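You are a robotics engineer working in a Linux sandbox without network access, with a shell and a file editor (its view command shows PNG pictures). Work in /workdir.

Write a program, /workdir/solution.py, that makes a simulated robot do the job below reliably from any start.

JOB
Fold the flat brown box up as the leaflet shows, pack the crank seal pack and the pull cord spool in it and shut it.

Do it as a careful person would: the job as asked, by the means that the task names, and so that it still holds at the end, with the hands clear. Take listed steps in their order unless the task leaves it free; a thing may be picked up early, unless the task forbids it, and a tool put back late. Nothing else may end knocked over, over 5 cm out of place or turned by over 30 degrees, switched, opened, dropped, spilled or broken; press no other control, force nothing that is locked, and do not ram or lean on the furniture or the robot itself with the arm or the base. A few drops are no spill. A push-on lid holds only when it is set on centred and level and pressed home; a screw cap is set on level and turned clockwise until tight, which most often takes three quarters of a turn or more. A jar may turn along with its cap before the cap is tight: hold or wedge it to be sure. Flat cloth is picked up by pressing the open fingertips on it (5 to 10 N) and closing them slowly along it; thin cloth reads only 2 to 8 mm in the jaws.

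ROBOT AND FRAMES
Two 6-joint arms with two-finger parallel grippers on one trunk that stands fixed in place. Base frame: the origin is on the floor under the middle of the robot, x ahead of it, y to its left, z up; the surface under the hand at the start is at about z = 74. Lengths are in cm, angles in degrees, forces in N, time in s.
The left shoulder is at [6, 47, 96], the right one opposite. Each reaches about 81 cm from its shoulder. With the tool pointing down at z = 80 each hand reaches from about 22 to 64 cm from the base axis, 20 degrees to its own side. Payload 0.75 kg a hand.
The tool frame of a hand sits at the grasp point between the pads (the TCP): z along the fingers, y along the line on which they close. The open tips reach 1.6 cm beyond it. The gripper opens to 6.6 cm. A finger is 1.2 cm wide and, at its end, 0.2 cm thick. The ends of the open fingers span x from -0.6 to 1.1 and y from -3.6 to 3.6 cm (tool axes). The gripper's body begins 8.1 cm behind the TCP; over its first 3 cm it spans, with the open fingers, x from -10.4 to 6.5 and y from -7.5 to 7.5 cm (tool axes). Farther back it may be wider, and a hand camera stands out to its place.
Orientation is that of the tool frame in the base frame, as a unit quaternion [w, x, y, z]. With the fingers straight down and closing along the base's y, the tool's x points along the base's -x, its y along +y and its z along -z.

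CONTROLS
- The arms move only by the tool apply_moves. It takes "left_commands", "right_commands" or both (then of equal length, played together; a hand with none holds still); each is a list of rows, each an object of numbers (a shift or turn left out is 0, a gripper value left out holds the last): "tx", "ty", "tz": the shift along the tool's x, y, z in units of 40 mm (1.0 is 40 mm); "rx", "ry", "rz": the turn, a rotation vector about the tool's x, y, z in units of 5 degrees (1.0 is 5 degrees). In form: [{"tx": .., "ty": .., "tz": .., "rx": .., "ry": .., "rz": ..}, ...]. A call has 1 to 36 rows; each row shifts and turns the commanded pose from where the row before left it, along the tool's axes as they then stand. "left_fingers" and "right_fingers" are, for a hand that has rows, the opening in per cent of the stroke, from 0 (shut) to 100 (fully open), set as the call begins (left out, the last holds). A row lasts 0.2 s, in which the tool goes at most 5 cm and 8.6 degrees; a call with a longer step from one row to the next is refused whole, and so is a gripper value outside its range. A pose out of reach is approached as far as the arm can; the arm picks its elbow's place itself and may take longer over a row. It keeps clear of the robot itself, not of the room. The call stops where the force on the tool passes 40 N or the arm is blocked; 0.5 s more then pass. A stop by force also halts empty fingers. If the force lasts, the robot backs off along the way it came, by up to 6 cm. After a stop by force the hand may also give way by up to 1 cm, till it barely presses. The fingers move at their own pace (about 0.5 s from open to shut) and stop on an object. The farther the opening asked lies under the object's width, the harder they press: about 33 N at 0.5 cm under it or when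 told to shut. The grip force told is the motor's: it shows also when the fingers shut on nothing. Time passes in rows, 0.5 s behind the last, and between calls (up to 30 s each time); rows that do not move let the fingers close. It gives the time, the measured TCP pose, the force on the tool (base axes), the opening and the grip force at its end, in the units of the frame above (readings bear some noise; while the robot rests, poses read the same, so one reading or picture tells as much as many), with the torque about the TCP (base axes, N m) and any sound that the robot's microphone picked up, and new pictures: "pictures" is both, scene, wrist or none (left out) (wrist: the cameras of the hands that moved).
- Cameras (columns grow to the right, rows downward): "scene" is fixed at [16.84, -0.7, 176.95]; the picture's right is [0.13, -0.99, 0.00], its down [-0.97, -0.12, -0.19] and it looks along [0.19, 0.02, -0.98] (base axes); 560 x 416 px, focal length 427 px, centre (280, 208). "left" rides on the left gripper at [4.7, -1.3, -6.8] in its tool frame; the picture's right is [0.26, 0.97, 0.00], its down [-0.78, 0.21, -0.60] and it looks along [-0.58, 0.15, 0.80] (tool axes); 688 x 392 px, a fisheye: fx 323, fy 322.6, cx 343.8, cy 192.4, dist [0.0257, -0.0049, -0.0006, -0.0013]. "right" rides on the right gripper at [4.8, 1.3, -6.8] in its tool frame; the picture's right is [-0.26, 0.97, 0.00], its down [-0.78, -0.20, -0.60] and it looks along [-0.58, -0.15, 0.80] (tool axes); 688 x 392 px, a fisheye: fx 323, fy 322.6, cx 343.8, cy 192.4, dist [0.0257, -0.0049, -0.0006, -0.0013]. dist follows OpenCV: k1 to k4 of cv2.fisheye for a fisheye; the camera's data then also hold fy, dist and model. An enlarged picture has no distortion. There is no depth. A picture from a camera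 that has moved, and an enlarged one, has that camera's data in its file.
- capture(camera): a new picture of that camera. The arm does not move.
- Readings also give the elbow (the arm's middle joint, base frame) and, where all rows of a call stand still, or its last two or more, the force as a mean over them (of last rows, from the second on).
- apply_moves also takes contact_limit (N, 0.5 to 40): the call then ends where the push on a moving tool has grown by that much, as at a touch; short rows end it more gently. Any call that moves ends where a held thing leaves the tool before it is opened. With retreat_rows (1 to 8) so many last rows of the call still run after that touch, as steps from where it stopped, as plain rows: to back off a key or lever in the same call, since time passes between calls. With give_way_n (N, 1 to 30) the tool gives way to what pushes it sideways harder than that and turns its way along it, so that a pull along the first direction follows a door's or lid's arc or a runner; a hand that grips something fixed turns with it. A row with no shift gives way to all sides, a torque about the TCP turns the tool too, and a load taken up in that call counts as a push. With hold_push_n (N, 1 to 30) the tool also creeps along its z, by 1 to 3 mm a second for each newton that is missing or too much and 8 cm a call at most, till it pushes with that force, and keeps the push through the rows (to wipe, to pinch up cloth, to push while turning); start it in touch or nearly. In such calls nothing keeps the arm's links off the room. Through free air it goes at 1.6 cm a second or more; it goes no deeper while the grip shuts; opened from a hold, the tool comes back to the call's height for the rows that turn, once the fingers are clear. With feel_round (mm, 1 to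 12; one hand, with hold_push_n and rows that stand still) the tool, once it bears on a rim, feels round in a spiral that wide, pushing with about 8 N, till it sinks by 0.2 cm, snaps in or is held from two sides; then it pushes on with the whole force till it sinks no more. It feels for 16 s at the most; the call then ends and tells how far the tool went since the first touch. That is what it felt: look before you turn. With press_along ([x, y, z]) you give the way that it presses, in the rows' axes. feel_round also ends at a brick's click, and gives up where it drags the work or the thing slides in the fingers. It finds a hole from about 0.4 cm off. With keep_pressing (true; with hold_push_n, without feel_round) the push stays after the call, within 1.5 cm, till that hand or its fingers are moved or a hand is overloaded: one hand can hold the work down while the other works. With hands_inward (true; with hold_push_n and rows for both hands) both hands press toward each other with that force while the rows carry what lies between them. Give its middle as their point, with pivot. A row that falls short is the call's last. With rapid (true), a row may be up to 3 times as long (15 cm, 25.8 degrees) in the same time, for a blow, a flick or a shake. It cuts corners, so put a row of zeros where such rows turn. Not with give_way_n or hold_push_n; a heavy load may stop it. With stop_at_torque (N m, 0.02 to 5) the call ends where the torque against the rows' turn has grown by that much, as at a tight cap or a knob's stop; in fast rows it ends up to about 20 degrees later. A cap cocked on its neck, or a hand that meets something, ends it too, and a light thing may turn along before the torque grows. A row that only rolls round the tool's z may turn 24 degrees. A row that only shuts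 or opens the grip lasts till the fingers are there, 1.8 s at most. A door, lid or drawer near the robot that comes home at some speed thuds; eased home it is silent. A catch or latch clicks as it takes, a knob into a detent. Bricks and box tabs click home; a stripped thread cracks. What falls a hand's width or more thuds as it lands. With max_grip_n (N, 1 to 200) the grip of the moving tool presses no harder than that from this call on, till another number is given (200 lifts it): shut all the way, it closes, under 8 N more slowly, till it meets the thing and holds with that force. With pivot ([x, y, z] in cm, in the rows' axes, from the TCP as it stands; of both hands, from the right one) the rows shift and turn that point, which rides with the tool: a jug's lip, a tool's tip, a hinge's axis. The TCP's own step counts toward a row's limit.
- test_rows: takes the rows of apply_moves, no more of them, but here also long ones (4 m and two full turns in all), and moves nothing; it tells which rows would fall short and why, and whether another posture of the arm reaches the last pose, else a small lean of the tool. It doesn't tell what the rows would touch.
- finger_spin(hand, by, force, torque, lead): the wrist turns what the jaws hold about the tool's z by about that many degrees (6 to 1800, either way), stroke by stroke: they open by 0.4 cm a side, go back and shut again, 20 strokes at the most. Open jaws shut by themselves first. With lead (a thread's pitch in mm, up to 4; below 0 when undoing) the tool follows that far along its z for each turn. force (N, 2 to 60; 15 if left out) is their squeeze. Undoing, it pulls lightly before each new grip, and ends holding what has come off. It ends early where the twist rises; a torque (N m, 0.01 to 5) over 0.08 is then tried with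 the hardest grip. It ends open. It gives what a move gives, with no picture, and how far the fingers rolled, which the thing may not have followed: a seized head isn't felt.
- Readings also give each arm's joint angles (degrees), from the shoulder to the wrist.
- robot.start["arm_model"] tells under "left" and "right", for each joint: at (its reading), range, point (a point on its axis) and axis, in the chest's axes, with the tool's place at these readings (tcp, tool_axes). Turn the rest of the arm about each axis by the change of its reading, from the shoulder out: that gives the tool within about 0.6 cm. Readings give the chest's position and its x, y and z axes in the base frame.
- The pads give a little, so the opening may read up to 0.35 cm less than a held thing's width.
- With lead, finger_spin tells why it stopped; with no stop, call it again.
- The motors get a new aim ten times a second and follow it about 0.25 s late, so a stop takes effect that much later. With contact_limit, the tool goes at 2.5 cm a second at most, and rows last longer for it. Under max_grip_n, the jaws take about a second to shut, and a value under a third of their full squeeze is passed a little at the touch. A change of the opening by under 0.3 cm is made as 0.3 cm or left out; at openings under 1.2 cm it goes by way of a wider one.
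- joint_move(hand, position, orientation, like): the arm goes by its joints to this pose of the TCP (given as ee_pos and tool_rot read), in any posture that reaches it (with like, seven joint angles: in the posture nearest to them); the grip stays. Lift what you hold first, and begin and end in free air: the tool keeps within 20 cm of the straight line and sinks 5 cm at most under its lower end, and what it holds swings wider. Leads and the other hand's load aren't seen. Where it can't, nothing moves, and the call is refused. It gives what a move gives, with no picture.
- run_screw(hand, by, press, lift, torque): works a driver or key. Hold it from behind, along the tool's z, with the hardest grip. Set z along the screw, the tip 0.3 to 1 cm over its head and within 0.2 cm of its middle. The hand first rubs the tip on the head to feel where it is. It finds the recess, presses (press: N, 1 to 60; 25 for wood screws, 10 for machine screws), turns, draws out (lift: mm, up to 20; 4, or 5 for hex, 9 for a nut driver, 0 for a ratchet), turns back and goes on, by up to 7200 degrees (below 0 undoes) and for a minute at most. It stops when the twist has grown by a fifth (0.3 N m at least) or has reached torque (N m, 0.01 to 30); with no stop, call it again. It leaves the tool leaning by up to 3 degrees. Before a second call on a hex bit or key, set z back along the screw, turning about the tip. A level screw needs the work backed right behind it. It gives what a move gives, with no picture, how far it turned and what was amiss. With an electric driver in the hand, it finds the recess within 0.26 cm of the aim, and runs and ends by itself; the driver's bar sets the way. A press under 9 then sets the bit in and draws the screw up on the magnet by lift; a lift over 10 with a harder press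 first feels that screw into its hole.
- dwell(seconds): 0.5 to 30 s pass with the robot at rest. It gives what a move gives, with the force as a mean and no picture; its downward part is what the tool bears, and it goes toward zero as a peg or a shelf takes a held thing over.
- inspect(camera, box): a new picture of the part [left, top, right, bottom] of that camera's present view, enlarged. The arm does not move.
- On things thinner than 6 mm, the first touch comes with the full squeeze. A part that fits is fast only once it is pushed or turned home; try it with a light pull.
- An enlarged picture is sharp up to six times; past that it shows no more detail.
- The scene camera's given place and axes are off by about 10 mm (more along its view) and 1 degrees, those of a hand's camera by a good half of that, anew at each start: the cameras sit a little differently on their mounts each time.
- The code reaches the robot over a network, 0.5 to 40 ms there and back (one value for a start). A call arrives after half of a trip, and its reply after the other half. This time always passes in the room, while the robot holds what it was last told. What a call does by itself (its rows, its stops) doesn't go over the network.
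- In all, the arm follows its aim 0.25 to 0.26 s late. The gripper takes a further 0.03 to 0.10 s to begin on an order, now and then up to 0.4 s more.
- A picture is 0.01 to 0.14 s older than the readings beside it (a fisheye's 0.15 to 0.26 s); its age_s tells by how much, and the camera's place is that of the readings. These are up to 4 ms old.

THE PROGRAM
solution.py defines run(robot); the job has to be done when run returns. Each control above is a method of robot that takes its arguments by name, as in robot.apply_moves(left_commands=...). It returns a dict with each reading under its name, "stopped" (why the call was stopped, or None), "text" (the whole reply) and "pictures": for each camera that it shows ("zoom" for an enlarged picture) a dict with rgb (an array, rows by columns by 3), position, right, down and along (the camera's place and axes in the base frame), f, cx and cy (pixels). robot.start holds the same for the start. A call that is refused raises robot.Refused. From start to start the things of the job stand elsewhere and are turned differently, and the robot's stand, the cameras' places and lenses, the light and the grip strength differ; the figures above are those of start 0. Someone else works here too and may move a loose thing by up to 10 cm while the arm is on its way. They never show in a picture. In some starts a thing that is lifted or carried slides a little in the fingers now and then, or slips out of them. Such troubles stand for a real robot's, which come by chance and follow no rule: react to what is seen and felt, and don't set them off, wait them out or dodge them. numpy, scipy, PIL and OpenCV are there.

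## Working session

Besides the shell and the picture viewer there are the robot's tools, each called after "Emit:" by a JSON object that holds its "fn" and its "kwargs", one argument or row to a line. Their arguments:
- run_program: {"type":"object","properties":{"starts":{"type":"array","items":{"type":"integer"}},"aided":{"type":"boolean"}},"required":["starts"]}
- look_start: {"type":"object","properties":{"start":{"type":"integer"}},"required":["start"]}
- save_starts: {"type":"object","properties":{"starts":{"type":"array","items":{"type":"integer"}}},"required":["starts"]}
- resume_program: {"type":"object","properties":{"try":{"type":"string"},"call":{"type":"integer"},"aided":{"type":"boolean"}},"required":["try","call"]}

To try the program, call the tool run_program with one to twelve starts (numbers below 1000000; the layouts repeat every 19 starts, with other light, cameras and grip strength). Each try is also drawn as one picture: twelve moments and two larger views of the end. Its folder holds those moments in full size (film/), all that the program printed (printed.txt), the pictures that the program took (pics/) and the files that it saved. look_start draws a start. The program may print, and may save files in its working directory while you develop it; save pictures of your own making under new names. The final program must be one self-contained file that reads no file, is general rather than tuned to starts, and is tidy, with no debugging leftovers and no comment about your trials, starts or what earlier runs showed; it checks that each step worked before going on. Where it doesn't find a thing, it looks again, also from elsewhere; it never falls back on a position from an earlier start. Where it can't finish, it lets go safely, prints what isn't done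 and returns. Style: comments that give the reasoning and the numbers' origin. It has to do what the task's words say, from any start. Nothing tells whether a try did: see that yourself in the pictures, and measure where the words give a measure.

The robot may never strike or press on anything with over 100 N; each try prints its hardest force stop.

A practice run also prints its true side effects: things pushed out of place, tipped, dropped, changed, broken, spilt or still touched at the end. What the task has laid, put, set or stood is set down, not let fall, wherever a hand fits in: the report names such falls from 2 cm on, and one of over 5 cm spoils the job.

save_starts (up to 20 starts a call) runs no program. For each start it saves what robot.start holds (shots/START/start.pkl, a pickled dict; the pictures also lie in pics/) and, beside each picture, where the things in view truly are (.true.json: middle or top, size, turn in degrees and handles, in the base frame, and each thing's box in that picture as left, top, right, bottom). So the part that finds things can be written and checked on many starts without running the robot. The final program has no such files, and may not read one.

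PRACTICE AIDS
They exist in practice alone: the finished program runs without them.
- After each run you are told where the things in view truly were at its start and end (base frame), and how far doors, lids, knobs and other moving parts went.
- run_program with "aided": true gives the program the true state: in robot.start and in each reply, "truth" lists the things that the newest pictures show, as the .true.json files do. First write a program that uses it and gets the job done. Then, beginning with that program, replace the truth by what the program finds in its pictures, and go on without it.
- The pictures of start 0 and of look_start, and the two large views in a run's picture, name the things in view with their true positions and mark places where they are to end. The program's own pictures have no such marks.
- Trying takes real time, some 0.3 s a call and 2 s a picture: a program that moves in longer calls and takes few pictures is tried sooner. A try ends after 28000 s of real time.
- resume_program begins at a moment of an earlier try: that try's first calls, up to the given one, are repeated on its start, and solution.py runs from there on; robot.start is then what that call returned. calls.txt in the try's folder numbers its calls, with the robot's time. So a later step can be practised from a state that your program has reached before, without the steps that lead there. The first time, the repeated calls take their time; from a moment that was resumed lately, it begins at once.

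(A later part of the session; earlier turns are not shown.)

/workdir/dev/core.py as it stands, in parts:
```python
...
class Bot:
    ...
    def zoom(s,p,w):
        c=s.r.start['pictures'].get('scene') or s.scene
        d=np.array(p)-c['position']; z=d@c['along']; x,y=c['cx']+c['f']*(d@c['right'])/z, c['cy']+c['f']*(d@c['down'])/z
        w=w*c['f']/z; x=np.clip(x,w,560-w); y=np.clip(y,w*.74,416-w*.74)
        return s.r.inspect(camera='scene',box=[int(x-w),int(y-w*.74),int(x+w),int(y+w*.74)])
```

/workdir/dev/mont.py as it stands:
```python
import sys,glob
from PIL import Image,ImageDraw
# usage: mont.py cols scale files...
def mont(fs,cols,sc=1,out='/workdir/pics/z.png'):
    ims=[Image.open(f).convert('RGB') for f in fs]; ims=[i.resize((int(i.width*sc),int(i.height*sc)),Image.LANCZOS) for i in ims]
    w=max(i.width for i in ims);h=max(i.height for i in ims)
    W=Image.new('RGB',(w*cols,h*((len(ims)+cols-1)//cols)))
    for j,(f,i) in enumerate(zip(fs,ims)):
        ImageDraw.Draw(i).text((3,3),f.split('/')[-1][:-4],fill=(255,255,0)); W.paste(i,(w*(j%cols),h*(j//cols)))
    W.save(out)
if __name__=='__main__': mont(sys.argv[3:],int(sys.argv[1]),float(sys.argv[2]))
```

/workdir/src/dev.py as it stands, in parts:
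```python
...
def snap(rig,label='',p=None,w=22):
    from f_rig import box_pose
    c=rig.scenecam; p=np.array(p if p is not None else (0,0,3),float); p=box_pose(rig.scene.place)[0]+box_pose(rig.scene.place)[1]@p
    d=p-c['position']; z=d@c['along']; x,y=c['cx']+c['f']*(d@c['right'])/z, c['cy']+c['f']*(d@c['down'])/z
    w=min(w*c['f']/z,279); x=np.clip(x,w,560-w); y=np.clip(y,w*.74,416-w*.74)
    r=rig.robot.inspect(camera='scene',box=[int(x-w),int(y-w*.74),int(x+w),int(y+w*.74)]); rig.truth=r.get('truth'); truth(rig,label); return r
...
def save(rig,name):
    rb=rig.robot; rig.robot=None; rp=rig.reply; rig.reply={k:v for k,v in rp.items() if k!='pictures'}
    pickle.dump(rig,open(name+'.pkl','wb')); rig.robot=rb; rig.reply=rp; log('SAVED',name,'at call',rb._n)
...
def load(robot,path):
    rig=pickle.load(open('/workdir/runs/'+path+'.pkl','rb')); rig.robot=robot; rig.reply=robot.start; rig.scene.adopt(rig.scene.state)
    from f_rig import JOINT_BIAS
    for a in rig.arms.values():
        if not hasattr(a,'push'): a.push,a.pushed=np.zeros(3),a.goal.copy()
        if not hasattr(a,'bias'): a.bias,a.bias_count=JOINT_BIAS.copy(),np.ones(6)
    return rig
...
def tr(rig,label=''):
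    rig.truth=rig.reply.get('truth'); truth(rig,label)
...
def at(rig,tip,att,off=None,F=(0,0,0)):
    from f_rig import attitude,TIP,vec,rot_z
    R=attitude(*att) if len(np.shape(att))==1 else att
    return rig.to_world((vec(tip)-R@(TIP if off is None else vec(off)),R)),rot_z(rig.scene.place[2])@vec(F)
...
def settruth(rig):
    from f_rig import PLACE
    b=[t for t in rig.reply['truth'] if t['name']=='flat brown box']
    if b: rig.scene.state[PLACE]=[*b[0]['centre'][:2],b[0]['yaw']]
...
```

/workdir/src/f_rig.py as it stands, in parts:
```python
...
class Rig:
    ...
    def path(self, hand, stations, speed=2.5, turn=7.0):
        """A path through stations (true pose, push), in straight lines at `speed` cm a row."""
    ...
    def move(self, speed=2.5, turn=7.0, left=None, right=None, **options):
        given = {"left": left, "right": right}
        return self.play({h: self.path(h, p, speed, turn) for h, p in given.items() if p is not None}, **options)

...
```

```bash
cd /workdir && cat src/e_scene.py src/e_room.py src/f_rig.py src/dev.py; cat solution.py; cat runs/007_start1/solution.py
```

```text
from d_card import *  #dev


# ---------------------------------------------------------------- what is known

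N_ERRORS = len(ERROR_SPREAD)
PART = {"left": slice(0, N_ERRORS), "right": slice(N_ERRORS, 2 * N_ERRORS),
        "scene": slice(2 * N_ERRORS, 2 * N_ERRORS + 6)}
PLACE = slice(2 * N_ERRORS + 6, 2 * N_ERRORS + 9)
ANGLES = slice(PLACE.stop, PLACE.stop + len(CREASES))
# What the error model leaves unexplained in a single picture (cm, degrees): play in the joints.
PICTURE_SPREAD = vec(0.08, 0.08, 0.08, 0.2, 0.2, 0.2)


class View:
    """A picture, the camera that took it and, for a hand's camera, the arm's angles then."""

    def __init__(self, camera, data, arm=None):
        self.camera, self.picture, self.arm = camera, Picture(data), arm
        self.q = arm.q.copy() if arm else None
        self.slack = np.zeros(6)

    def world_pose(self, state):
        errors = state[PART[self.camera]]
        return self.arm.camera_pose(self.q, errors) if self.arm else nudge(self.picture.pose, errors)

    def box_pose(self, state):
        return compose(invert(box_pose(state[PLACE])), self.world_pose(state))


class Scene:
    """A Kalman filter over the errors of arms and cameras, the box's place and its creases."""

    def __init__(self, arms):
        self.arms = arms
        self.state = np.zeros(ANGLES.stop)
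        self.cov = np.diag(np.r_[ERROR_SPREAD, ERROR_SPREAD, 1, 1, 1.5, 1, 1, 1, 3, 3, 4,
                                 [0.2] * len(CREASES)] ** 2)
        self.adopt(self.state)

    def adopt(self, state):
        self.state = state
        for hand, arm in self.arms.items():
            arm.errors = state[PART[hand]]

    @property
    def place(self):
        return self.state[PLACE]

    @property
    def angles(self):
        return dict(zip(CREASES, self.state[ANGLES]))

    def doubt(self, crease):
        i = ANGLES.start + CREASES.index(crease)
        return self.cov[i, i] ** 0.5

    def expect(self, crease, angle, spread):
        """Forget what was known of a crease: it has been moved to about this angle."""
        i = ANGLES.start + CREASES.index(crease)
        self.state[i], self.cov[i], self.cov[:, i] = angle, 0, 0
        self.cov[i, i] = spread ** 2

    def unsettle(self, shift, turn, place=None):
        """The box may have slid and turned by about this much (from `place`, if given)."""
        if place is not None:
            self.state[PLACE] = place
        self.cov[PLACE, PLACE] += np.diag(vec(shift, shift, turn) ** 2)

    def learn_mount(self, view):
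        found = fit_mount(view.picture, view.arm)
        if found is None:
            return False
        seen, information = found
        rows = np.eye(len(self.state))[PART[view.camera]][6:12]
        # The finger's measured shape is itself good to about 0.3 mm and 0.2 degrees.
        noise = np.linalg.inv(information + 1e-3 * np.eye(6)) + np.diag(vec(0.03, 0.03, 0.05, 0.2, 0.2, 0.2) ** 2)
        gain = self.cov @ rows.T @ np.linalg.inv(rows @ self.cov @ rows.T + noise)
        self.adopt(self.state + gain @ (seen - rows @ self.state))
        self.cov = self.cov - gain @ rows @ self.cov
        return True

    def evidence(self, view, state, matches, scale):
        """One picture's normal equations on the state, with its own slack eliminated."""
        panel, local, seen, normals, _ = matches
        base = view.box_pose(state)

        def residuals(y):
            shifts, turns = stacked(dict(zip(CREASES, y[6:])))
            points = shifts[panel] + np.einsum("nij,nj->ni", turns[panel], local)
            return ((view.picture.project(points, nudge(base, y[:6])) - seen) * normals).sum(1)

        r, J = jacobian(residuals, np.r_[view.slack, state[ANGLES]])
        H, g = robust_step(r, J, scale)
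        chain = np.zeros((len(H), len(state)))
        chain[6:, ANGLES] = np.eye(len(CREASES))
        for i in np.r_[PART[view.camera], PLACE]:
            p, R = view.box_pose(state + 1e-3 * (np.arange(len(state)) == i))
            chain[:6, i] = np.r_[p - base[0], rotvec(R @ base[1].T)] / 1e-3
        own = np.diag(1 / PICTURE_SPREAD ** 2)
        inverse, pull, link = np.linalg.inv(H[:6, :6] + own), g[:6] + own @ view.slack, H[:6] @ chain
        return (chain.T @ H @ chain - link.T @ inverse @ link, chain.T @ g - link.T @ inverse @ pull,
                lambda step: view.slack - inverse @ (pull + link @ step), r)

    def fit(self, views, reaches, first=None):
        """Fit the state to the pictures without adopting it.

        Returns the state, its covariance, and per panel how many outline points fit within a
        pixel or so and how many should have shown.
        """
        prior = np.linalg.inv(self.cov)
        state = (self.state if first is None else first).copy()
        for view in views:
            view.slack = np.zeros(6)
        for reach in reaches:
            angles = dict(zip(CREASES, state[ANGLES]))
            matches = [silhouette(v.picture, nudge(v.box_pose(state), v.slack), angles, reach) for v in views]
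            for _ in range(2):
                parts = [self.evidence(v, state, m, max(0.5, reach / 5)) for v, m in zip(views, matches)]
                H = prior + sum(p[0] for p in parts)
                step = -np.linalg.solve(H, prior @ (state - self.state) + sum(p[1] for p in parts))
                state = state + step
                for view, part in zip(views, parts):
                    view.slack = part[2](step)
        fitting = sum(np.bincount(m[0][np.abs(p[3]) < 1.2], minlength=len(PANELS)) for m, p in zip(matches, parts))
        due = sum(np.bincount(m[4], minlength=len(PANELS)) for m in matches)
        return state, np.linalg.inv(H), fitting, due

    def update(self, views, reaches=(20, 12, 7, 4, 2.5), firsts=(None,), least=25):
        """Adopt the best fit from these first guesses, if at least `least` points bear it out."""
        state, cov, fitting, due = max((self.fit(views, reaches, f) for f in firsts), key=lambda f: f[2].sum())
        self.fitting, self.due = dict(zip(PANELS, fitting)), dict(zip(PANELS, due))
        if fitting.sum() < least:
            return False
        self.adopt(state)
        self.cov = cov
        return True
from e_scene import *  #dev


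# ---------------------------------------------------------------- keeping clear

def finger_points(opening, depths):
    """Points on the four long edges of both fingers, so far behind their ends (tool frame)."""
    d = vec(depths)[:, None]
    x = np.hstack([-0.08 - 0.353 * d, 0.9 + 0.208 * d])
    y = opening / 2 + np.hstack([0.096 * d, 0.256 + 0.41 * d])
    return np.array([(x[k, i], s * y[k, j], 1.6 - d[k, 0])
                     for k in range(len(d)) for i in (0, 1) for j in (0, 1) for s in (1, -1)])


def hand_balls(side, opening):
    """Balls (x, y, z, radius in the tool frame) that cover a hand behind its fingers' blades."""
    balls = [(x, s * (opening / 2 + 1.5), z, 1.3) for s in (1, -1) for x in (-1.3, 0, 1.5) for z in (-5, -7)]
    balls += [(x, y, -9.1, 1.3) for x in (-0.8, 0.8) for y in np.linspace(-6.5, 6.5, 7)]
    balls += [(5.3, -1.3 * side, -8.3, 1.2), (3.2, -1.3 * side, -9, 1.0)]
    balls += [(-1.2, 0, -12, 3.2), (-5.2, 0, -13, 2.0), (-8.7, 0, -12.3, 3.0), (0, 0, -16.3, 4.2), (0, 0, -20, 3.6)]
    return vec(balls)


def arm_balls(arm, q, opening, blades=True):
    """The hand and forearm at motor angles q as balls in the base frame."""
    elbow, wrist, R = arm.chain(q + arm.offsets(q))
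    balls = hand_balls(arm.side, opening)
    if blades:
        points = finger_points(opening, np.arange(0, 5.7, 0.7))
        balls = np.vstack([balls, np.c_[points, np.zeros(len(points))]])
    balls[:, :3] = wrist + R[:, 2] * HAND + balls[:, :3] @ R.T
    t = np.linspace(0.15, 1, 7)[:, None]
    return np.vstack([balls, np.c_[wrist + t * (elbow - wrist), np.full(7, 3.4)]])


def outline_planes(outline):
    hull = cv2.convexHull(np.float32(outline))[:, 0].astype(float)
    along = np.roll(hull, -1, 0) - hull
    normals = np.c_[along[:, 1], -along[:, 0]] / np.linalg.norm(along, axis=1)[:, None]
    return normals, (normals * hull).sum(1)


PANEL_PLANES = {name: outline_planes(panel[3]) for name, panel in PANELS.items()}


def card_gaps(points, angles):
    """Distance of points (box frame) from each panel's card."""
    gaps = {}
    for name, (p, R) in fold(angles).items():
        local = (points - p) @ R
        normals, offsets = PANEL_PLANES[name]
        beyond = np.maximum((local[:, :2] @ normals.T - offsets).max(1), 0)
        gaps[name] = np.hypot(beyond, np.maximum(np.abs(local[:, 2]) - CARD / 2, 0))
    return gaps


def ball_gap(a, b):
    return (cdist(a[:, :3], b[:, :3]) - a[:, 3:] - b[:, 3]).min()


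def plate_gap(balls):
    """The robot refuses to bring a hand within x < 17.8 and z < 83.4, where its own deck is."""
    dx, dz = balls[:, 0] - 17.9, balls[:, 2] - 83.5
    return (np.where((dx > 0) | (dz > 0), np.hypot(np.maximum(dx, 0), np.maximum(dz, 0)), np.maximum(dx, dz))
            - balls[:, 3]).min()


def attitude(lean_u, lean_v, roll):
    """Fingers down, turned by `roll` about the upright, then leant so that they point toward +u and +v.

    At roll 0 the jaws close along v and the hand's camera is on the -u side.
    """
    return rot((lean_v, -lean_u, 0)) @ rot_z(roll) @ DOWN
from e_room import *  #dev


# ---------------------------------------------------------------- moving

class Rig:
    """Both arms, moved by true poses, and the cameras."""

    def __init__(self, robot):
        self.robot, self.reply = robot, robot.start
        self.arms = {hand: Arm(hand, robot.start) for hand in HANDS}
        self.scene = Scene(self.arms)

    def take(self, reply):
        self.reply = reply
        for arm in self.arms.values():
            arm.read(reply)

    def play(self, paths, fingers=None, wait=0, free=False, **options):
        """Run paths of motor angles (hand: list) together; False if the robot cut them short.

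        fingers gives openings in cm; wait adds rows at rest; free says that nothing is touched
        on the way, so that the joints' lag can be learned from it.
        """
        count = max(max(len(path) for path in paths.values()) + wait, 1)
        paths = {hand: list(path) + [path[-1] if path else (self.arms[hand].goal, self.arms[hand].push)] * (count - len(path))
                 for hand, path in paths.items()}
        for hand, width in (fingers or {}).items():
            options[hand + "_fingers"] = float(np.clip(100 * width / 6.6, 0, 100))
        for i in range(0, count, 36):
            before = {hand: self.arms[hand].q for hand in paths}
            rows = {hand + "_commands": self.arms[hand].rows(path[i:i + 36]) for hand, path in paths.items()}
            self.take(self.robot.apply_moves(**rows, **options))
            trace(self, paths)  #dev
            if self.reply["stopped"] or "out of reach" in self.reply["text"]:
                for hand in paths:
                    self.arms[hand].resync()
                return False
        if free:
            for hand in paths:
                self.arms[hand].learn_lag(self.arms[hand].q - before[hand])
        return True

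    def path(self, hand, stations, speed=2.5, turn=7.0):
        """A path through stations (true pose, push), in straight lines at `speed` cm a row."""
        arm = self.arms[hand]
        path = [(arm.goal, arm.push)]
        for pose, push in stations:
            q, before = path[-1]
            leg = arm.straight(q, pose, speed, turn)
            leg += leg[-1:] * (int(norm(push - before) / 3) + 1 - len(leg))
            path += [(q, before + (push - before) * (i + 1) / len(leg)) for i, q in enumerate(leg)]
        return path[1:]

    def move(self, speed=2.5, turn=7.0, left=None, right=None, **options):
        given = {"left": left, "right": right}
        return self.play({h: self.path(h, p, speed, turn) for h, p in given.items() if p is not None}, **options)

    def views(self, *cameras):
        return [View(c, self.robot.capture(camera=c)["pictures"][c], self.arms.get(c)) for c in cameras]

    def to_world(self, pose):
        return compose(box_pose(self.scene.place), pose)

    def tip(self, hand):
        """Where the middle of the fingertips truly is, in the box frame."""
        p, R = compose(invert(box_pose(self.scene.place)), self.arms[hand].true_pose())
        return p + R @ TIP
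import numpy as np,pickle,json,builtins,cv2,os
np.set_printoptions(precision=2,suppress=True,linewidth=220)
def log(*a):
    with open('log.txt','a') as f: print(*a,file=f)
builtins.log=log
def trace(rig,paths):
    from f_rig import compose,invert,box_pose,TIP
    r=rig.reply; ex=[l[:260] for l in r['text'].split('\n') if not l.startswith(('left_','right_','time_s','chest','left joints','right joints','stops so'))and l.strip()]
    s='#%d t%.1f'%(rig.robot._n if isinstance(rig.robot._n,int) else 0,r['time_s'])
    for h in paths:
        a=rig.arms[h]; B=invert(box_pose(rig.scene.place)); p,R=compose(B,a.true_pose(a.goal)); g=p+R@TIP
        s+=f' {h[0].upper()}{g} e{rig.tip(h)-g} F{np.round(B[1]@a.force).astype(int)} o{a.opening:.1f}'
    log(s,*ex)
    with open('dyn.jsonl','a') as f:
        for h,a in rig.arms.items():
            print(json.dumps(dict(n=rig.robot._n,t=r['time_s'],h=h,moved=h in paths,aim=list(a.ik(a.command,a.q) if a.ik(a.command,a.q) is not None else a.aim),goal=list(a.goal),q=list(a.q),F=list(a.force),T=r[h+'_wrist_torque'],stopped=r['stopped'])),file=f)
builtins.trace=trace
def overlay(scene,v,name=None):
    from f_rig import stacked,EDGE_PANEL,EDGE_POINT,nudge,silhouette
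    pose=nudge(v.box_pose(scene.state),v.slack); sh,tu=stacked(scene.angles)
    P=sh[EDGE_PANEL]+np.einsum('nij,nj->ni',tu[EDGE_PANEL],EDGE_POINT); im=(255*(v.picture.rgb/255).clip(0,1)**.75).astype('u1')
    for x in v.picture.project(P,pose):
        if np.abs(x).max()<2000: cv2.circle(im,tuple(np.int32(np.round(x))),0,(255,0,0),-1)
    for x in silhouette(v.picture,pose,scene.angles,2)[2]: cv2.circle(im,tuple(np.int32(np.round(x))),0,(0,255,0),-1)
    if name: os.makedirs('ov',exist_ok=True); cv2.imwrite('ov/'+name+'.png',im[...,::-1])
    return im
builtins.overlay=overlay
def truth(rig,label=''):
    T={t['name'][15:] if t['name'].startswith('flat') else t['name']:t for t in rig.truth} if getattr(rig,'truth',None) else {}
    b=T.get('',None)
    log('TRUTH',label,(b['centre'],b['yaw'],b['tilt']) if b else None,{k.replace('right ','+').replace('left ','-'):t['now'] for k,t in T.items() if 'now' in t and abs(t['now'])>.5})
def snap(rig,label='',p=None,w=22):
    from f_rig import box_pose
    c=rig.scenecam; p=np.array(p if p is not None else (0,0,3),float); p=box_pose(rig.scene.place)[0]+box_pose(rig.scene.place)[1]@p
    d=p-c['position']; z=d@c['along']; x,y=c['cx']+c['f']*(d@c['right'])/z, c['cy']+c['f']*(d@c['down'])/z
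    w=min(w*c['f']/z,279); x=np.clip(x,w,560-w); y=np.clip(y,w*.74,416-w*.74)
    r=rig.robot.inspect(camera='scene',box=[int(x-w),int(y-w*.74),int(x+w),int(y+w*.74)]); rig.truth=r.get('truth'); truth(rig,label); return r
builtins.snap=snap; builtins.truth=truth
def save(rig,name):
    rb=rig.robot; rig.robot=None; rp=rig.reply; rig.reply={k:v for k,v in rp.items() if k!='pictures'}
    pickle.dump(rig,open(name+'.pkl','wb')); rig.robot=rb; rig.reply=rp; log('SAVED',name,'at call',rb._n)
builtins.save=save
def load(robot,path):
    rig=pickle.load(open('/workdir/runs/'+path+'.pkl','rb')); rig.robot=robot; rig.reply=robot.start; rig.scene.adopt(rig.scene.state)
    from f_rig import JOINT_BIAS
    for a in rig.arms.values():
        if not hasattr(a,'push'): a.push,a.pushed=np.zeros(3),a.goal.copy()
        if not hasattr(a,'bias'): a.bias,a.bias_count=JOINT_BIAS.copy(),np.ones(6)
    return rig
builtins.load=load
def tr(rig,label=''):
    rig.truth=rig.reply.get('truth'); truth(rig,label)
builtins.tr=tr
def at(rig,tip,att,off=None,F=(0,0,0)):
    from f_rig import attitude,TIP,vec,rot_z
    R=attitude(*att) if len(np.shape(att))==1 else att
    return rig.to_world((vec(tip)-R@(TIP if off is None else vec(off)),R)),rot_z(rig.scene.place[2])@vec(F)
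builtins.at=at
def report(rig,hand,pose,op,angles=None,other=None):
    from f_rig import arm_balls,plate_gap,card_gaps,box_pose,ball_gap,TABLE
    a=rig.arms[hand]; q=a.motor_angles(pose)
    if q is None: return 'NO IK %s'%(a.ik(pose),),None
    b=arm_balls(a,q,op); B=box_pose(rig.scene.place); g=card_gaps((b[:,:3]-B[0])@B[1],angles or rig.scene.angles); body=b[:,3]>0
    gb={k:(v-b[:,3])[body].min() for k,v in g.items()}; gf={k:v[~body].min() for k,v in g.items()}
    k=min(gb,key=gb.get)
    s='q%s plate %.1f table %.1f body %s %.1f blades %s'%(np.round(q).astype(int),plate_gap(b),(b[body,2]-b[body,3]).min()-TABLE,k,gb[k],{k:round(float(v),2) for k,v in gf.items() if v<.5})
    if other is not None: s+=' other %.1f'%ball_gap(b,other)
    return s,b
builtins.report=report
def settruth(rig):
    from f_rig import PLACE
    b=[t for t in rig.reply['truth'] if t['name']=='flat brown box']
    if b: rig.scene.state[PLACE]=[*b[0]['centre'][:2],b[0]['yaw']]
builtins.settruth=settruth
def go(rig,fingers=None,**st):
    P={}
    for h,s in st.items():
        a=rig.arms[h]; q=a.motor_angles(s[0]); assert q is not None,(h,a.ik(s[0])); P[h]=a.sweep(a.goal,q)
    return rig.play(P,fingers=fingers,free=True)
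builtins.go=go
def look(rig,*cams,name=None,shift=1,turn=2):
    rig.scene.unsettle(shift,turn); vs=rig.views(*cams); ok=rig.scene.update(vs); sc=rig.scene
    log('LOOK',ok,sc.place,{k:(round(float(v),1),round(float(sc.doubt(k)),1)) for k,v in sc.angles.items() if abs(v)>1},sum(sc.fitting.values()),sum(sc.due.values()))
    if name:
        for v in vs: overlay(sc,v,name+v.camera)
builtins.look=look
import sys
sys.path.insert(0,'/workdir/src')
import dev
from f_rig import *
def run(robot):
    rig=load(robot,'007_start1/cal'); L,R=rig.arms['left'],rig.arms['right']
    out=[]
    rig.play({'left':L.sweep(L.goal,L.motor_angles((vec(35,30,105),DOWN))),'right':R.sweep(R.goal,R.motor_angles((vec(35,-25,100),DOWN)))})
    # right hand as the model, left camera looks at it
    Rl=axes((0,-1,-.1),(0,0,1))
    cam=L.mount(); want=axes((0,-1,0),(0,0,-1))@rot_z(90); Rl=want@cam[1].T
    for ro in (0,180,90,-90):
        Rl=axes((0,-1,0),(0,0,-1))@rot_z(ro)@cam[1].T; q=L.motor_angles((vec(36,16,96)-Rl@cam[0],Rl)); log(ro,q)
        if q is not None: break
    rig.play({'left':L.sweep(L.goal,q)})
    for ro,op in ((0,6.6),(45,6.6),(90,6.6),(135,6.6),(180,6.6),(90,0),(0,0)):
        q=R.motor_angles((vec(36,-14,86),rot_z(ro-0)@DOWN)); log(ro,q)
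        if q is None: continue
        rig.play({'right':R.sweep(R.goal,q)},fingers={'right':op})
        r=robot.capture(camera='left'); out.append((r['pictures']['left'],L.camera_pose(),R.true_pose(),R.opening,R.chain(R.q+R.offsets(R.q))))
    import pickle; pickle.dump(out,open('hand.pkl','wb'))
    # where the robot refuses to go near its plate
    for ro in (0,90,180):
      for z in (76,80,84):
        res=[]
        for x in (30,28,26,24,22,20,18,16):
            R1=rot_z(ro)@DOWN; p,Rc=R.command; sh=Rc.T@(vec(x,-14,z)-p); tu=rotvec(Rc.T@R1)
            up=Rc.T@(vec(36,-14,95)-p)
            rows=[dict(zip(('tx','ty','tz','rx','ry','rz'),map(float,np.r_[up/4,tu/5])))]
            a=R1.T@(vec(x,-14,95)-vec(36,-14,95)); b=R1.T@vec(0,0,z-95)
            rows+=[dict(zip(('tx','ty','tz'),map(float,a/4))),dict(zip(('tx','ty','tz'),map(float,b/4)))]
            t=robot.test_rows(right_commands=rows)['text']; res.append((x,t[:150]))
        log(ro,z,*[f'\n   {r}' for r in res])
import sys
sys.path.insert(0,'/workdir/src')
import dev
from f_rig import *
def run(robot):
    rig=Rig(robot); sc=rig.scene; rig.scenecam={k:v for k,v in robot.start['pictures']['scene'].items() if k!='rgb'}
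    v=View('scene',robot.start['pictures']['scene']); s,x=find_blank([(v.picture,v.picture.pose)]); sc.state[PLACE]=x; log(s,x)
    for h in HANDS: log(sc.learn_mount(View(h,robot.start['pictures'][h],rig.arms[h])))
    log(sc.update([v],(12,7,4,2.5)),sc.place)
    prior=(sc.state.copy(),sc.cov.copy()); allv=[]
    cx=float(np.clip(sc.place[0],32,40)); cy=sc.place[1]+5
    # dx, dy (outward), z, lean toward +x, lean inward, roll
    for k,(dx,dy,z,lx,ly,ro) in enumerate([(-4,16,92,0,0,-60),(-2,13,86,25,35,-75),(0,13,85,-15,15,-10),(-2,14,84,20,0,-130),(-4,13,83,35,20,-30)]):
        P={}
        for h,a in rig.arms.items():
            s=a.side; R=rot((-s*ly,-lx,0))@rot_z(s*ro)@DOWN
            q=a.motor_angles((vec(cx+dx,cy+s*dy,z),R)); log(h,q)
            if q is not None: P[h]=a.sweep(a.goal,q)
        rig.play(P,free=True)
        vs=rig.views(*P); t=time.time(); ok=sc.update(vs,(40,30,20,12,7,4,2.5) if k<2 else (20,12,7,4,2.5)); allv+=vs
        log(ok,sc.place,sum(sc.fitting.values()),sum(sc.due.values()),time.time()-t,'\n',sc.state[:13],sc.state[13:26],[v.slack for v in vs])
        for v in vs: overlay(sc,v,f'{k}{v.camera}')
    first=sc.state.copy(); sc.state,sc.cov=prior; sc.update(allv,(4,2.5),(first,))
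    log(sc.place,'\n',sc.state[:13],sc.state[13:26],'\n',np.sqrt(np.diag(sc.cov)),'\n',np.array([v.slack for v in allv]),[a.lag for a in rig.arms.values()])
    save(rig,'cal')
```

View /workdir/start0/pics/000_scene.png

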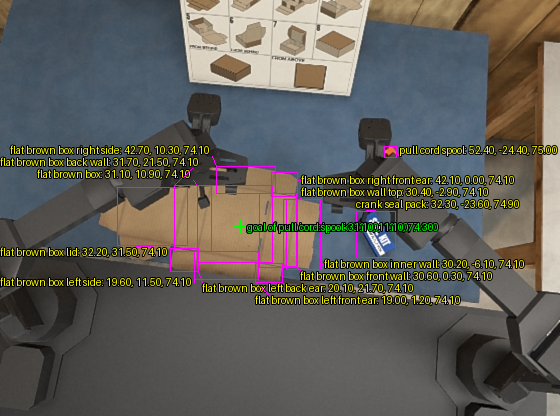

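```bash
cd /workdir && ls pics runs/002_start1/pics runs/003_start17/pics; cat runs/015_start1/solution.py; cat runs/015_start1/log.txt | cut -c1-260; cat dev/d1.py; cat shots/1/pics/000_scene.true.json | head -c 3500
```

```text
pics:
m0.png
m18.png
m9.png
rect0.png
rect1.png
z.png

runs/002_start1/pics:
000_left.json
000_left.png
000_right.json
000_right.png
000_scene.json
000_scene.png
001_zoom.json
001_zoom.png
002_zoom.json
002_zoom.png
003_zoom.json
003_zoom.png
004_zoom.json
004_zoom.png
005_zoom.json
005_zoom.png
006_zoom.json
006_zoom.png

runs/003_start17/pics:
000_left.json
000_left.png
000_right.json
000_right.png
000_scene.json
000_scene.png
001_zoom.json
001_zoom.png
002_zoom.json
002_zoom.png
003_zoom.json
003_zoom.png
004_zoom.json
004_zoom.png
005_zoom.json
005_zoom.png
006_zoom.json
006_zoom.png
007_zoom.json
007_zoom.png
008_zoom.json
008_zoom.png
009_zoom.json
009_zoom.png
010_zoom.json
010_zoom.png
import sys
sys.path.insert(0,'/workdir/src')
import dev
from f_rig import *
def at(rig,tip,z,y,off=TIP,F=(0,0,0)):
    R=axes(z,y); return rig.to_world((vec(tip)-R@off,R)),rot_z(rig.scene.place[2])@vec(F)
def run(robot):
    rig=load(robot,'012_start1/down'); L,R=rig.arms['left'],rig.arms['right']
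    zl,yl=(-.15,-0.1,-1),(1,0,0); o=vec(.41,3.3,1.6); zr,yr=(0.0,0.55,-1),(1,0,0); N=20
    hold=lambda f: at(rig,(-3,-4,.5),zr,yr,F=(f,0,-22))
    rig.move(1,left=[at(rig,(15.2,3,3),(0,-.1,-1),yl)])
    rig.move(1,left=[at(rig,(14.9,-1,1.5),zl,yl,o)],fingers={'left':6.6},right=[hold(0)])
    rig.move(.4,left=[at(rig,(14.9,-1,.15),zl,yl,o)],wait=1)
    rig.move(.3,left=[at(rig,(14.4,-1,.05),zl,yl,o),at(rig,(14.4,-1,.05),zl,yl,o,F=(-N,0,0))],right=[hold(0),hold(N*.25),hold(N*.5)]); tr(rig,'push')
    def arc(a,r=5.7,N=0,T=0): return at(rig,(8.65+r*cosd(a),-1,r*sind(a)),zl,yl,o,F=vec(-cosd(a),0,-sind(a))*N+vec(-sind(a),0,cosd(a))*T)
    for a in (5,10,15,20,25,30,35,40):
        rig.move(.4,left=[arc(a,5.7,N,min(a*.28,4.5))],right=[hold(N*.5)]); tr(rig,a)
    snap(rig,'40')
    rig.move(.4,left=[arc(40,5.7,5,3),arc(35,7.5)],right=[hold(0)]); tr(rig,'off')
    rig.take(robot.dwell(seconds=5)); snap(rig,'5s')
    save(rig,'e')
#2 t30.5 L[15.2  3.   3. ] e[ 0.11 -0.04  0.03] F[-1  1 -5] o0.0
#3 t32.2 L[11.64 -0.95  1.98] e[-0.13  0.01 -0.02] F[-7  8  1] o6.6 R[-3.  -4.   0.5] e[ 0.22 -0.1   0.03] F[ 7 16 24] o0.0
#4 t33.8 L[11.64 -0.95  0.63] e[ 0.09 -0.35  0.19] F[ 1 -1  2] o6.6
#5 t36.1 L[11.14 -0.95  0.53] e[-0.2  -0.15 -0.03] F[25 -5 10] o6.6 R[-3.  -4.   0.5] e[ 0.33 -0.31  0.02] F[-7  5  9] o0.0
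TRUTH push ([32.0, 11.2, 74.1], 2.0, 0) {}
#6 t37.1 L[11.06 -0.95  0.98] e[-0.93  0.1  -0.23] F[22 -2 -4] o6.6 R[-3.  -4.   0.5] e[ 0.5  -0.51  0.05] F[-7  3 12] o0.0
TRUTH 5 ([31.2, 11.1, 74.1], 4.0, 0) {'+side': 1.6}
#7 t38.0 L[11.   -0.95  1.47] e[-1.05  0.14 -0.5 ] F[21 -2 -4] o6.6 R[-3.  -4.   0.5] e[ 0.57 -0.55  0.05] F[-8  3 11] o0.0
TRUTH 10 ([31.0, 11.1, 74.1], 4.0, 0) {'+side': 4.0}
#8 t39.0 L[10.89 -0.95  1.96] e[-1.08  0.22 -0.48] F[20 -4 -3] o6.6 R[-3.  -4.   0.5] e[ 0.57 -0.56  0.05] F[-9  2 12] o0.0
TRUTH 15 ([30.9, 11.0, 74.1], 4.0, 0) {'+side': 9.0}
#9 t39.9 L[10.74 -0.95  2.43] e[-1.17  0.37 -0.69] F[18  0 -3] o6.6 R[-3.  -4.   0.5] e[ 0.54 -0.6   0.03] F[-8  2 13] o0.0
TRUTH 20 ([30.8, 11.0, 74.1], 5.0, 0) {'+side': 11.5}
#10 t40.8 L[10.55 -0.95  2.89] e[-1.18  0.43 -0.93] F[20 -3 -4] o6.6 R[-3.  -4.   0.5] e[ 0.6  -0.64  0.02] F[-8  2 12] o0.0
TRUTH 25 ([30.6, 11.0, 74.1], 5.0, 0) {'+side': 13.8}
#11 t41.8 L[10.32 -0.95  3.33] e[-1.18  0.56 -1.05] F[17  0 -2] o6.6 R[-3.  -4.   0.5] e[ 0.6  -0.65  0.02] F[-7  3 12] o0.0
TRUTH 30 ([30.4, 10.9, 74.1], 6.0, 0) {'+side': 16.8}
#12 t42.7 L[10.05 -0.95  3.75] e[-1.15  0.57 -1.05] F[20 -3 -1] o6.6 R[-3.  -4.   0.5] e[ 0.6  -0.66  0.01] F[-7  2 11] o0.0
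TRUTH 35 ([30.3, 10.9, 74.1], 6.0, 0) {'+side': 21.0}
#13 t43.6 L[ 9.75 -0.95  4.15] e[-1.09  0.57 -0.97] F[21 -4  0] o6.6 R[-3.  -4.   0.5] e[ 0.61 -0.67  0.01] F[-8  1 11] o0.0
TRUTH 40 ([30.3, 10.9, 74.1], 6.0, 0) {'+side': 26.0}
TRUTH 40 ([30.3, 10.9, 74.1], 6.0, 0) {'+side': 26.2}
#15 t46.4 L[11.53 -0.95  4.79] e[-0.12  0.05 -0.18] F[-7  6  0] o6.6 R[-3.  -4.   0.5] e[ 0.63 -0.71 -0.  ] F[ 6  3 28] o0.0
TRUTH off ([30.2, 10.9, 74.1], 6.0, 0) {'+side': 6.9}
TRUTH 5s ([30.2, 10.9, 74.1], 6.0, 0) {'+side': 6.9}
SAVED e at call 17
import sys,pickle
sys.path.insert(0,'/workdir/src')
import dev
from f_rig import *
class RB: start=None
rig=load(RB,'007_start1/cal')
rig.scene.state[PLACE]=(36.5,9,0)
A=dict(rig.scene.angles)
print('far'); 
for att,off,op in (((0,-10,0),(.9,0,1.6),0),((-8,-10,-90),(.41,3.3,1.6),6.6),((-8,-10,90),(.41,-3.3,1.6),6.6)):
  for p in ((14.8,3,0),(7.2,3,4.5)):
    s,b=report(rig,'left',at(rig,p,att,off)[0],op); print(att,p,s)
print(report(rig,'right',at(rig,(-3,0,.3),(10,35,0))[0],0,other=b)[0])
print(report(rig,'right',at(rig,(-3,0,.3),(10,35,90))[0],0,other=b)[0])
print('near')
for h,att,off,op in (('right',(0,10,180),(.9,0,1.6),0),('right',(5,10,90),(.41,3.3,1.6),6.6),('right',(5,10,-90),(.41,-3.3,1.6),6.6),('left',(0,-10,180),(.9,0,1.6),0)):
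  for p in ((-14.8,-3,0),(-7.2,-3,4.5)):
    s,b=report(rig,h,at(rig,p,att,off)[0],op); print(h,att,p,s)
{"time_s": 0.0, "things": [{"name": "flat brown box", "centre": [32.0, 11.5, 74.1], "size": [17.3, 15.3, 0.3], "yaw": 2.0, "tilt": 0, "foot_top_z": [74.0, 74.3], "box": [278, 209, 361, 270]}, {"name": "crank seal pack", "centre": [30.2, -30.9, 74.9], "size": [10.0, 5.0, 1.8], "yaw": -1.0, "tilt": 0, "foot_top_z": [74.0, 75.8], "box": [326, 117, 362, 136]}, {"name": "flat brown box inside", "top": [32.0, 11.6, 74.3], "size": [14.6, 11.6], "yaw": 2.0}, {"name": "pull cord spool", "centre": [34.4, -18.1, 75.0], "size": [5.2, 5.2, 2.0], "yaw": -73.0, "tilt": 0, "foot_top_z": [74.0, 76.0], "box": [315, 143, 335, 161]}, {"name": "flat brown box front wall", "centre": [32.4, 0.9, 74.1], "moves": "turns", "axis": [-1.0, -0.03, 0.0], "pivot": [32.3, 3.8, 74.1], "now": -0.0, "shut_open": [90.0, 0.0], "box": [288, 192, 362, 217]}, {"name": "flat brown box wall top", "centre": [32.4, -2.3, 74.1], "moves": "turns", "axis": [-1.0, -0.03, 0.0], "pivot": [32.4, -2.0, 74.1], "now": -0.0, "shut_open": [90.0, 0.0], "box": [292, 190, 360, 199]}, {"name": "flat brown box left front ear", "centre": [20.8, 0.9, 74.1], "handles": [[22.0, -1.4, 74.1]], "moves": "turns", "axis": [-1.0, -0.03, 0.0], "pivot": [20.6, 3.8, 74.1], "now": -0.0, "shut_open": [90.0, 0.0], "box": [362, 200, 384, 220]}, {"name": "flat brown box left side", "centre": [20.5, 11.1, 74.1], "moves": "turns", "axis": [-0.03, 1.0, 0.0], "pivot": [23.4, 11.2, 74.1], "now": -0.0, "shut_open": [90.0, 0.0], "box": [359, 218, 387, 273]}, {"name": "flat brown box inner wall", "centre": [32.5, -5.5, 74.1], "handles": [[32.6, -7.6, 74.1]], "moves": "turns", "axis": [-1.0, -0.03, 0.0], "pivot": [32.5, -2.7, 74.1], "now": -0.0, "shut_open":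 [90.0, 0.0], "box": [293, 175, 360, 197]}, {"name": "flat brown box right front ear", "centre": [43.9, 1.5, 74.1], "handles": [[43.5, -0.7, 74.1]], "moves": "turns", "axis": [-1.0, -0.03, 0.0], "pivot": [43.9, 4.5, 74.1], "now": -0.0, "shut_open": [90.0, 0.0], "box": [265, 190, 290, 209]}, {"name": "flat brown box right side", "centre": [43.6, 11.8, 74.1], "moves": "turns", "axis": [0.03, -1.0, 0.0], "pivot": [40.7, 11.7, 74.1], "now": -0.0, "shut_open": [90.0, 0.0], "box": [252, 207, 288, 259]}, {"name": "flat brown box back wall", "centre": [31.7, 22.0, 74.1], "moves": "turns", "axis": [1.0, 0.03, 0.0], "pivot": [31.8, 19.1, 74.1], "now": -0.0, "shut_open": [90.0, 0.0], "box": [274, 260, 359, 294]}, {"name": "flat brown box left back ear", "centre": [20.2, 21.4, 74.1], "handles": [[21.3, 23.7, 74.1]], "moves": "turns", "axis": [1.0, 0.03, 0.0], "pivot": [20.2, 18.4, 74.1], "now": 0.0, "shut_open": [90.0, 0.0], "box": [360, 269, 386, 296]}, {"name": "flat brown box right back ear", "centre": [43.3, 22.1, 74.1], "handles": [[42.8, 24.3, 74.1]], "moves": "turns", "axis": [1.0, 0.03, 0.0], "pivot": [43.5, 19.1, 74.1], "now": 0.0, "shut_open": [90.0, 0.0], "box": [249, 255, 277, 282]}, {"name": "flat brown box lid", "centre": [31.4, 32.1, 74.1], "moves": "turns", "axis": [1.0, 0.03, 0.0], "pivot": [31.7, 24.9, 74.1], "now": 0.0, "shut_open": [90.0, 0.0], "box": [263, 283, 356, 362]}, {"name": "flat brown box left lid wing", "centre": [21.0, 32.1, 74.1], "handles": [[19.0, 33.5, 74.1]], "moves": "turns", "axis": [-0.03, 1.0, 0.0], "pivot": [23.2, 31.9, 74.1], "now": 0.0, "shut_open": [90.0, 0.0], "box": [354, 296, 382, 359]}]}
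```

```bash
cd /workdir && python3 dev/mont.py 2 1 runs/002_start1/pics/00[1-6]_zoom.png; python3 -c "
import cv2,glob
for f in sorted(glob.glob('runs/00[23]_start*/pics/*zoom.png')): print(f,cv2.imread(f).shape)"
```

```text
runs/002_start1/pics/001_zoom.png (416, 560, 3)
runs/002_start1/pics/002_zoom.png (416, 560, 3)
runs/002_start1/pics/003_zoom.png (416, 560, 3)
runs/002_start1/pics/004_zoom.png (416, 560, 3)
runs/002_start1/pics/005_zoom.png (416, 560, 3)
runs/002_start1/pics/006_zoom.png (416, 560, 3)
runs/003_start17/pics/001_zoom.png (416, 560, 3)
runs/003_start17/pics/002_zoom.png (416, 560, 3)
runs/003_start17/pics/003_zoom.png (416, 560, 3)
runs/003_start17/pics/004_zoom.png (416, 560, 3)
runs/003_start17/pics/005_zoom.png (416, 560, 3)
runs/003_start17/pics/006_zoom.png (416, 560, 3)
runs/003_start17/pics/007_zoom.png (416, 560, 3)
runs/003_start17/pics/008_zoom.png (416, 560, 3)
runs/003_start17/pics/009_zoom.png (416, 560, 3)
runs/003_start17/pics/010_zoom.png (416, 560, 3)
```

View /workdir/pics/z.png

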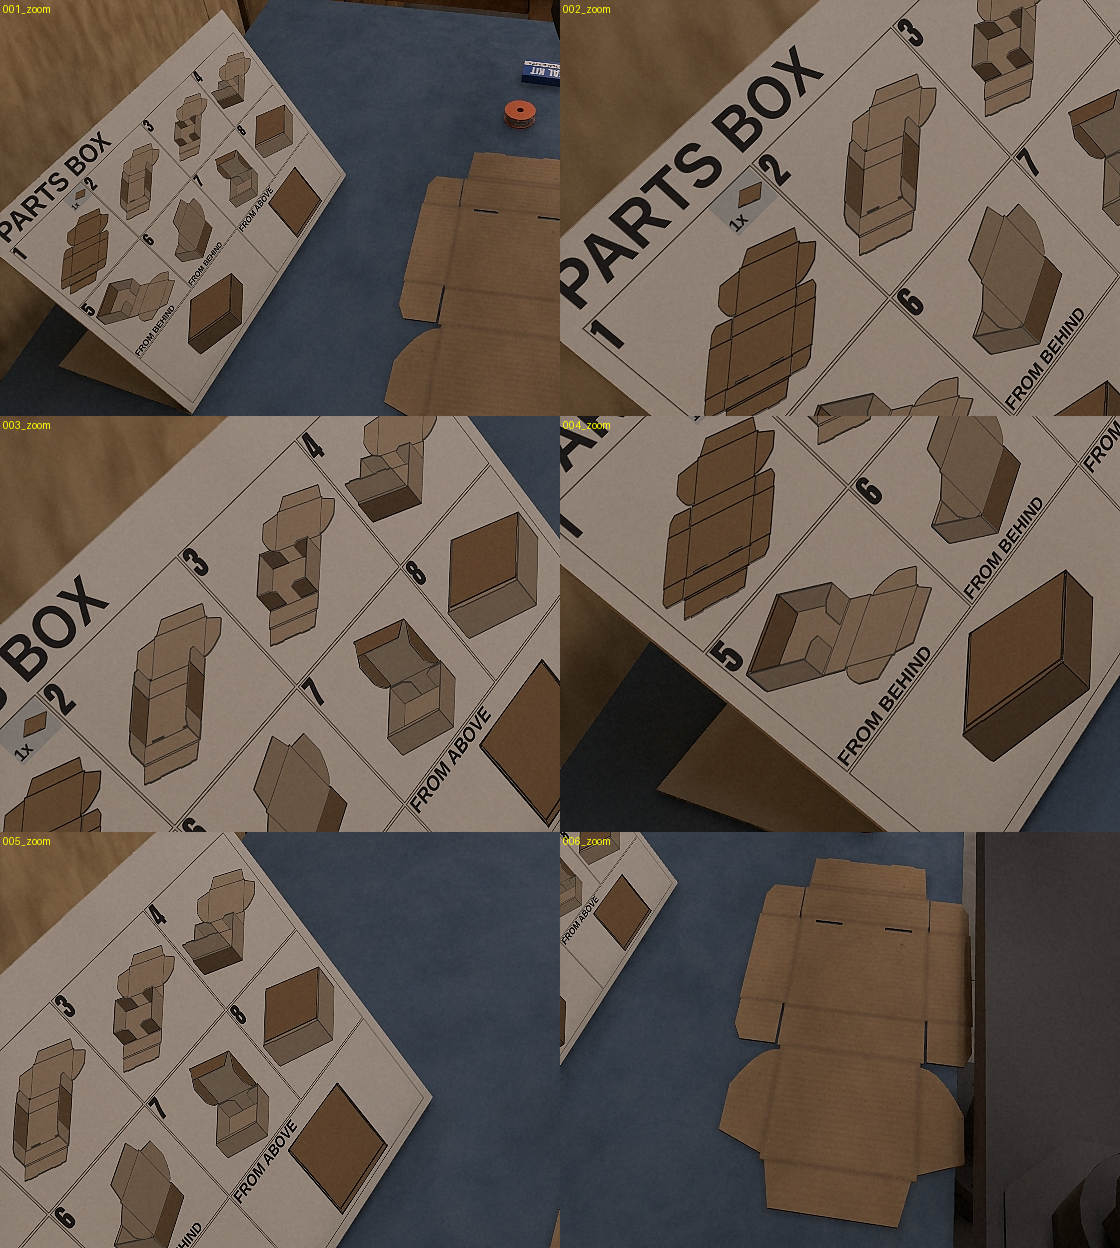

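```bash
cd /workdir && cat > solution.py <<'E'
import sys
sys.path.insert(0,'/workdir/src')
import dev
from f_rig import *
def run(robot):
    rig=load(robot,'007_start1/cal'); L,R=rig.arms['left'],rig.arms['right']
    al,ar=(0,-10,0),(0,10,0)
    pl,pr=vec(0,20,.3),vec(0,-4,.3)
    rig.move(3,left=[at(rig,(0,22,12),al)],right=[at(rig,(0,-8,12),ar)],fingers={'left':0,'right':0},free=True)
    rig.move(2,left=[at(rig,pl+(0,0,1.5),al)],right=[at(rig,pr+(0,0,1.5),ar)],free=True)
    F=(0,0,-8)
    rig.move(.5,left=[at(rig,pl,al),at(rig,pl,al,F=F)],right=[at(rig,pr,ar),at(rig,pr,ar,F=F)]); tr(rig)
    for d in (1,2,3,4,5):
        rig.move(.5,left=[at(rig,pl+(d,-.4*d,0),al,F=F)],right=[at(rig,pr+(d,-.4*d,0),ar,F=F)]); tr(rig)
    rig.move(1,left=[at(rig,pl+(5,-2,3),al)],right=[at(rig,pr+(5,-2,3),ar)]); 
    snap(rig,'end'); settruth(rig)
    save(rig,'e')
E
```

```text
(no output)
```

Emit:
{"fn": "resume_program", "kwargs": {
  "try": "007_start1",
  "call": 15,
  "aided": true
}}

```text
start 1: the program crashed; ended at 20 s after 0 calls; force stops 0; side effects: none; picture: runs/017_start1/film.png
truly, at the start (base frame, cm): flat brown box middle [32.0, 11.5, 74.1], turned 2.0 degrees; crank seal pack middle [30.2, -30.9, 74.9], turned -1.0 degrees; flat brown box inside top [32.0, 11.6, 74.3], turned 2.0 degrees; pull cord spool middle [34.4, -18.1, 75.0], turned -73.0 degrees; flat brown box front wall middle [32.4, 0.9, 74.1], turned to -0.0 degrees (shut 90.0, open 0.0); flat brown box wall top middle [32.4, -2.3, 74.1], turned to -0.0 degrees (shut 90.0, open 0.0); flat brown box left front ear middle [20.8, 0.9, 74.1], turned to -0.0 degrees (shut 90.0, open 0.0); flat brown box left side middle [20.5, 11.1, 74.1], turned to -0.0 degrees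 (shut 90.0, open 0.0); flat brown box inner wall middle [32.5, -5.5, 74.1], turned to -0.0 degrees (shut 90.0, open 0.0); flat brown box right front ear middle [43.9, 1.5, 74.1], turned to -0.0 degrees (shut 90.0, open 0.0); flat brown box right side middle [43.6, 11.8, 74.1], turned to -0.0 degrees (shut 90.0, open 0.0); flat brown box back wall middle [31.7, 22.0, 74.1], turned to -0.0 degrees (shut 90.0, open 0.0); flat brown box left back ear middle [20.2, 21.4, 74.1], turned to 0.0 degrees (shut 90.0, open 0.0); flat brown box right back ear middle [43.3, 22.1, 74.1], turned to 0.0 degrees (shut 90.0, open 0.0); flat brown box lid middle [31.4, 32.1, 74.1], turned to 0.0 degrees (shut 90.0, open 0.0); flat brown box left lid wing middle [21.0, 32.1, 74.1], turned to 0.0 degrees (shut 90.0, open 0.0)
truly, at the end (base frame, cm): flat brown box middle [32.0, 11.5, 74.1], turned 2.0 degrees; crank seal pack middle [30.2, -30.9, 74.9], turned -1.0 degrees; flat brown box inside top [32.0, 11.6, 74.3], turned 2.0 degrees; pull cord spool middle [34.4, -18.1, 75.0], turned -73.0 degrees; flat brown box lid middle [31.4, 32.1, 74.1], turned to 0.0 degrees (shut 90.0, open 0.0); flat brown box front wall middle [32.4, 0.9, 74.1], turned to -0.0 degrees (shut 90.0, open 0.0); flat brown box left lid wing middle [21.0, 32.1, 74.1], turned to 0.0 degrees (shut 90.0, open 0.0); flat brown box wall top middle [32.4, -2.3, 74.1], turned to -0.0 degrees (shut 90.0, open 0.0); flat brown box left front ear middle [20.8, 0.9, 74.1], turned to -0.0 degrees (shut 90.0, open 0.0); flat brown box back wall middle [31.7, 22.0, 74.1], turned to -0.0 degrees (shut 90.0, open 0.0); flat brown box left side middle [20.5, 11.1, 74.1], turned to -0.0 degrees (shut 90.0, open 0.0); flat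 brown box inner wall middle [32.5, -5.5, 74.1], turned to -0.0 degrees (shut 90.0, open 0.0); flat brown box left back ear middle [20.2, 21.4, 74.1], turned to 0.0 degrees (shut 90.0, open 0.0); flat brown box lid flap middle [31.2, 41.7, 74.1], turned to 0.0 degrees (shut 90.0, open 0.0); flat brown box right lid wing middle [41.8, 32.7, 74.1], turned to 0.0 degrees (shut 90.0, open 0.0); flat brown box right front ear middle [43.9, 1.5, 74.1], turned to -0.0 degrees (shut 90.0, open 0.0)
truly, parts that move: flat brown box front wall turns from 90 (shut) to 0 (open) degrees: -0 at the start, -0 to -0 on the way, -0 at the end; flat brown box wall top turns from 90 (shut) to 0 (open) degrees: -0 at the start, -0 to -0 on the way, -0 at the end; flat brown box left front ear turns from 90 (shut) to 0 (open) degrees: -0 at the start, -0 to -0 on the way, -0 at the end; flat brown box left side turns from 90 (shut) to 0 (open) degrees: -0 at the start, -0 to -0 on the way, -0 at the end; flat brown box inner wall turns from 90 (shut) to 0 (open) degrees: -0 at the start, -0 to -0 on the way, -0 at the end; flat brown box right front ear turns from 90 (shut) to 0 (open) degrees: -0 at the start, -0 to -0 on the way, -0 at the end; flat brown box right side turns from 90 (shut) to 0 (open) degrees: -0 at the start, -0 to -0 on the way, -0 at the end; flat brown box back wall turns from 90 (shut) to 0 (open) degrees: -0 at the start, -0 to -0 on the way, -0 at the end
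Traceback (most recent call last):
  File "solution.py", line 9, in run
    rig.move(3,left=[at(rig,(0,22,12),al)],right=[at(rig,(0,-8,12),ar)],fingers={'left':0,'right':0},free=True)
    ~~~~~~~~^^^^^^^^^^^^^^^^^^^^^^^^^^^^^^^^^^^^^^^^^^^^^^^^^^^^^^^^^^^^^^^^^^^^^^^^^^^^^^^^^^^^^^^^^^^^^^^^^^^
  File "/workdir/src/f_rig.py", line 57, in move
    return self.play({h: self.path(h, p, speed, turn) for h, p in given.items() if p is not None}, **options)
                         ~~~~~~~~~^^^^^^^^^^^^^^^^^^^
  File "/workdir/src/f_rig.py", line 50, in path
    leg = arm.straight(q, pose, speed, turn)
  File "/workdir/src/b_arm.py", line 167, in straight
    raise Trouble(f"the {self.name} hand cannot reach {np.round(pose[0], 1)}")
a_math.Trouble: the left hand cannot reach [31.9 33.8 87.6]
```

```bash
cd /workdir && cat runs/017*/log.txt | cut -c1-220
```

```text
cat: 'runs/017*/log.txt': No such file or directory
```

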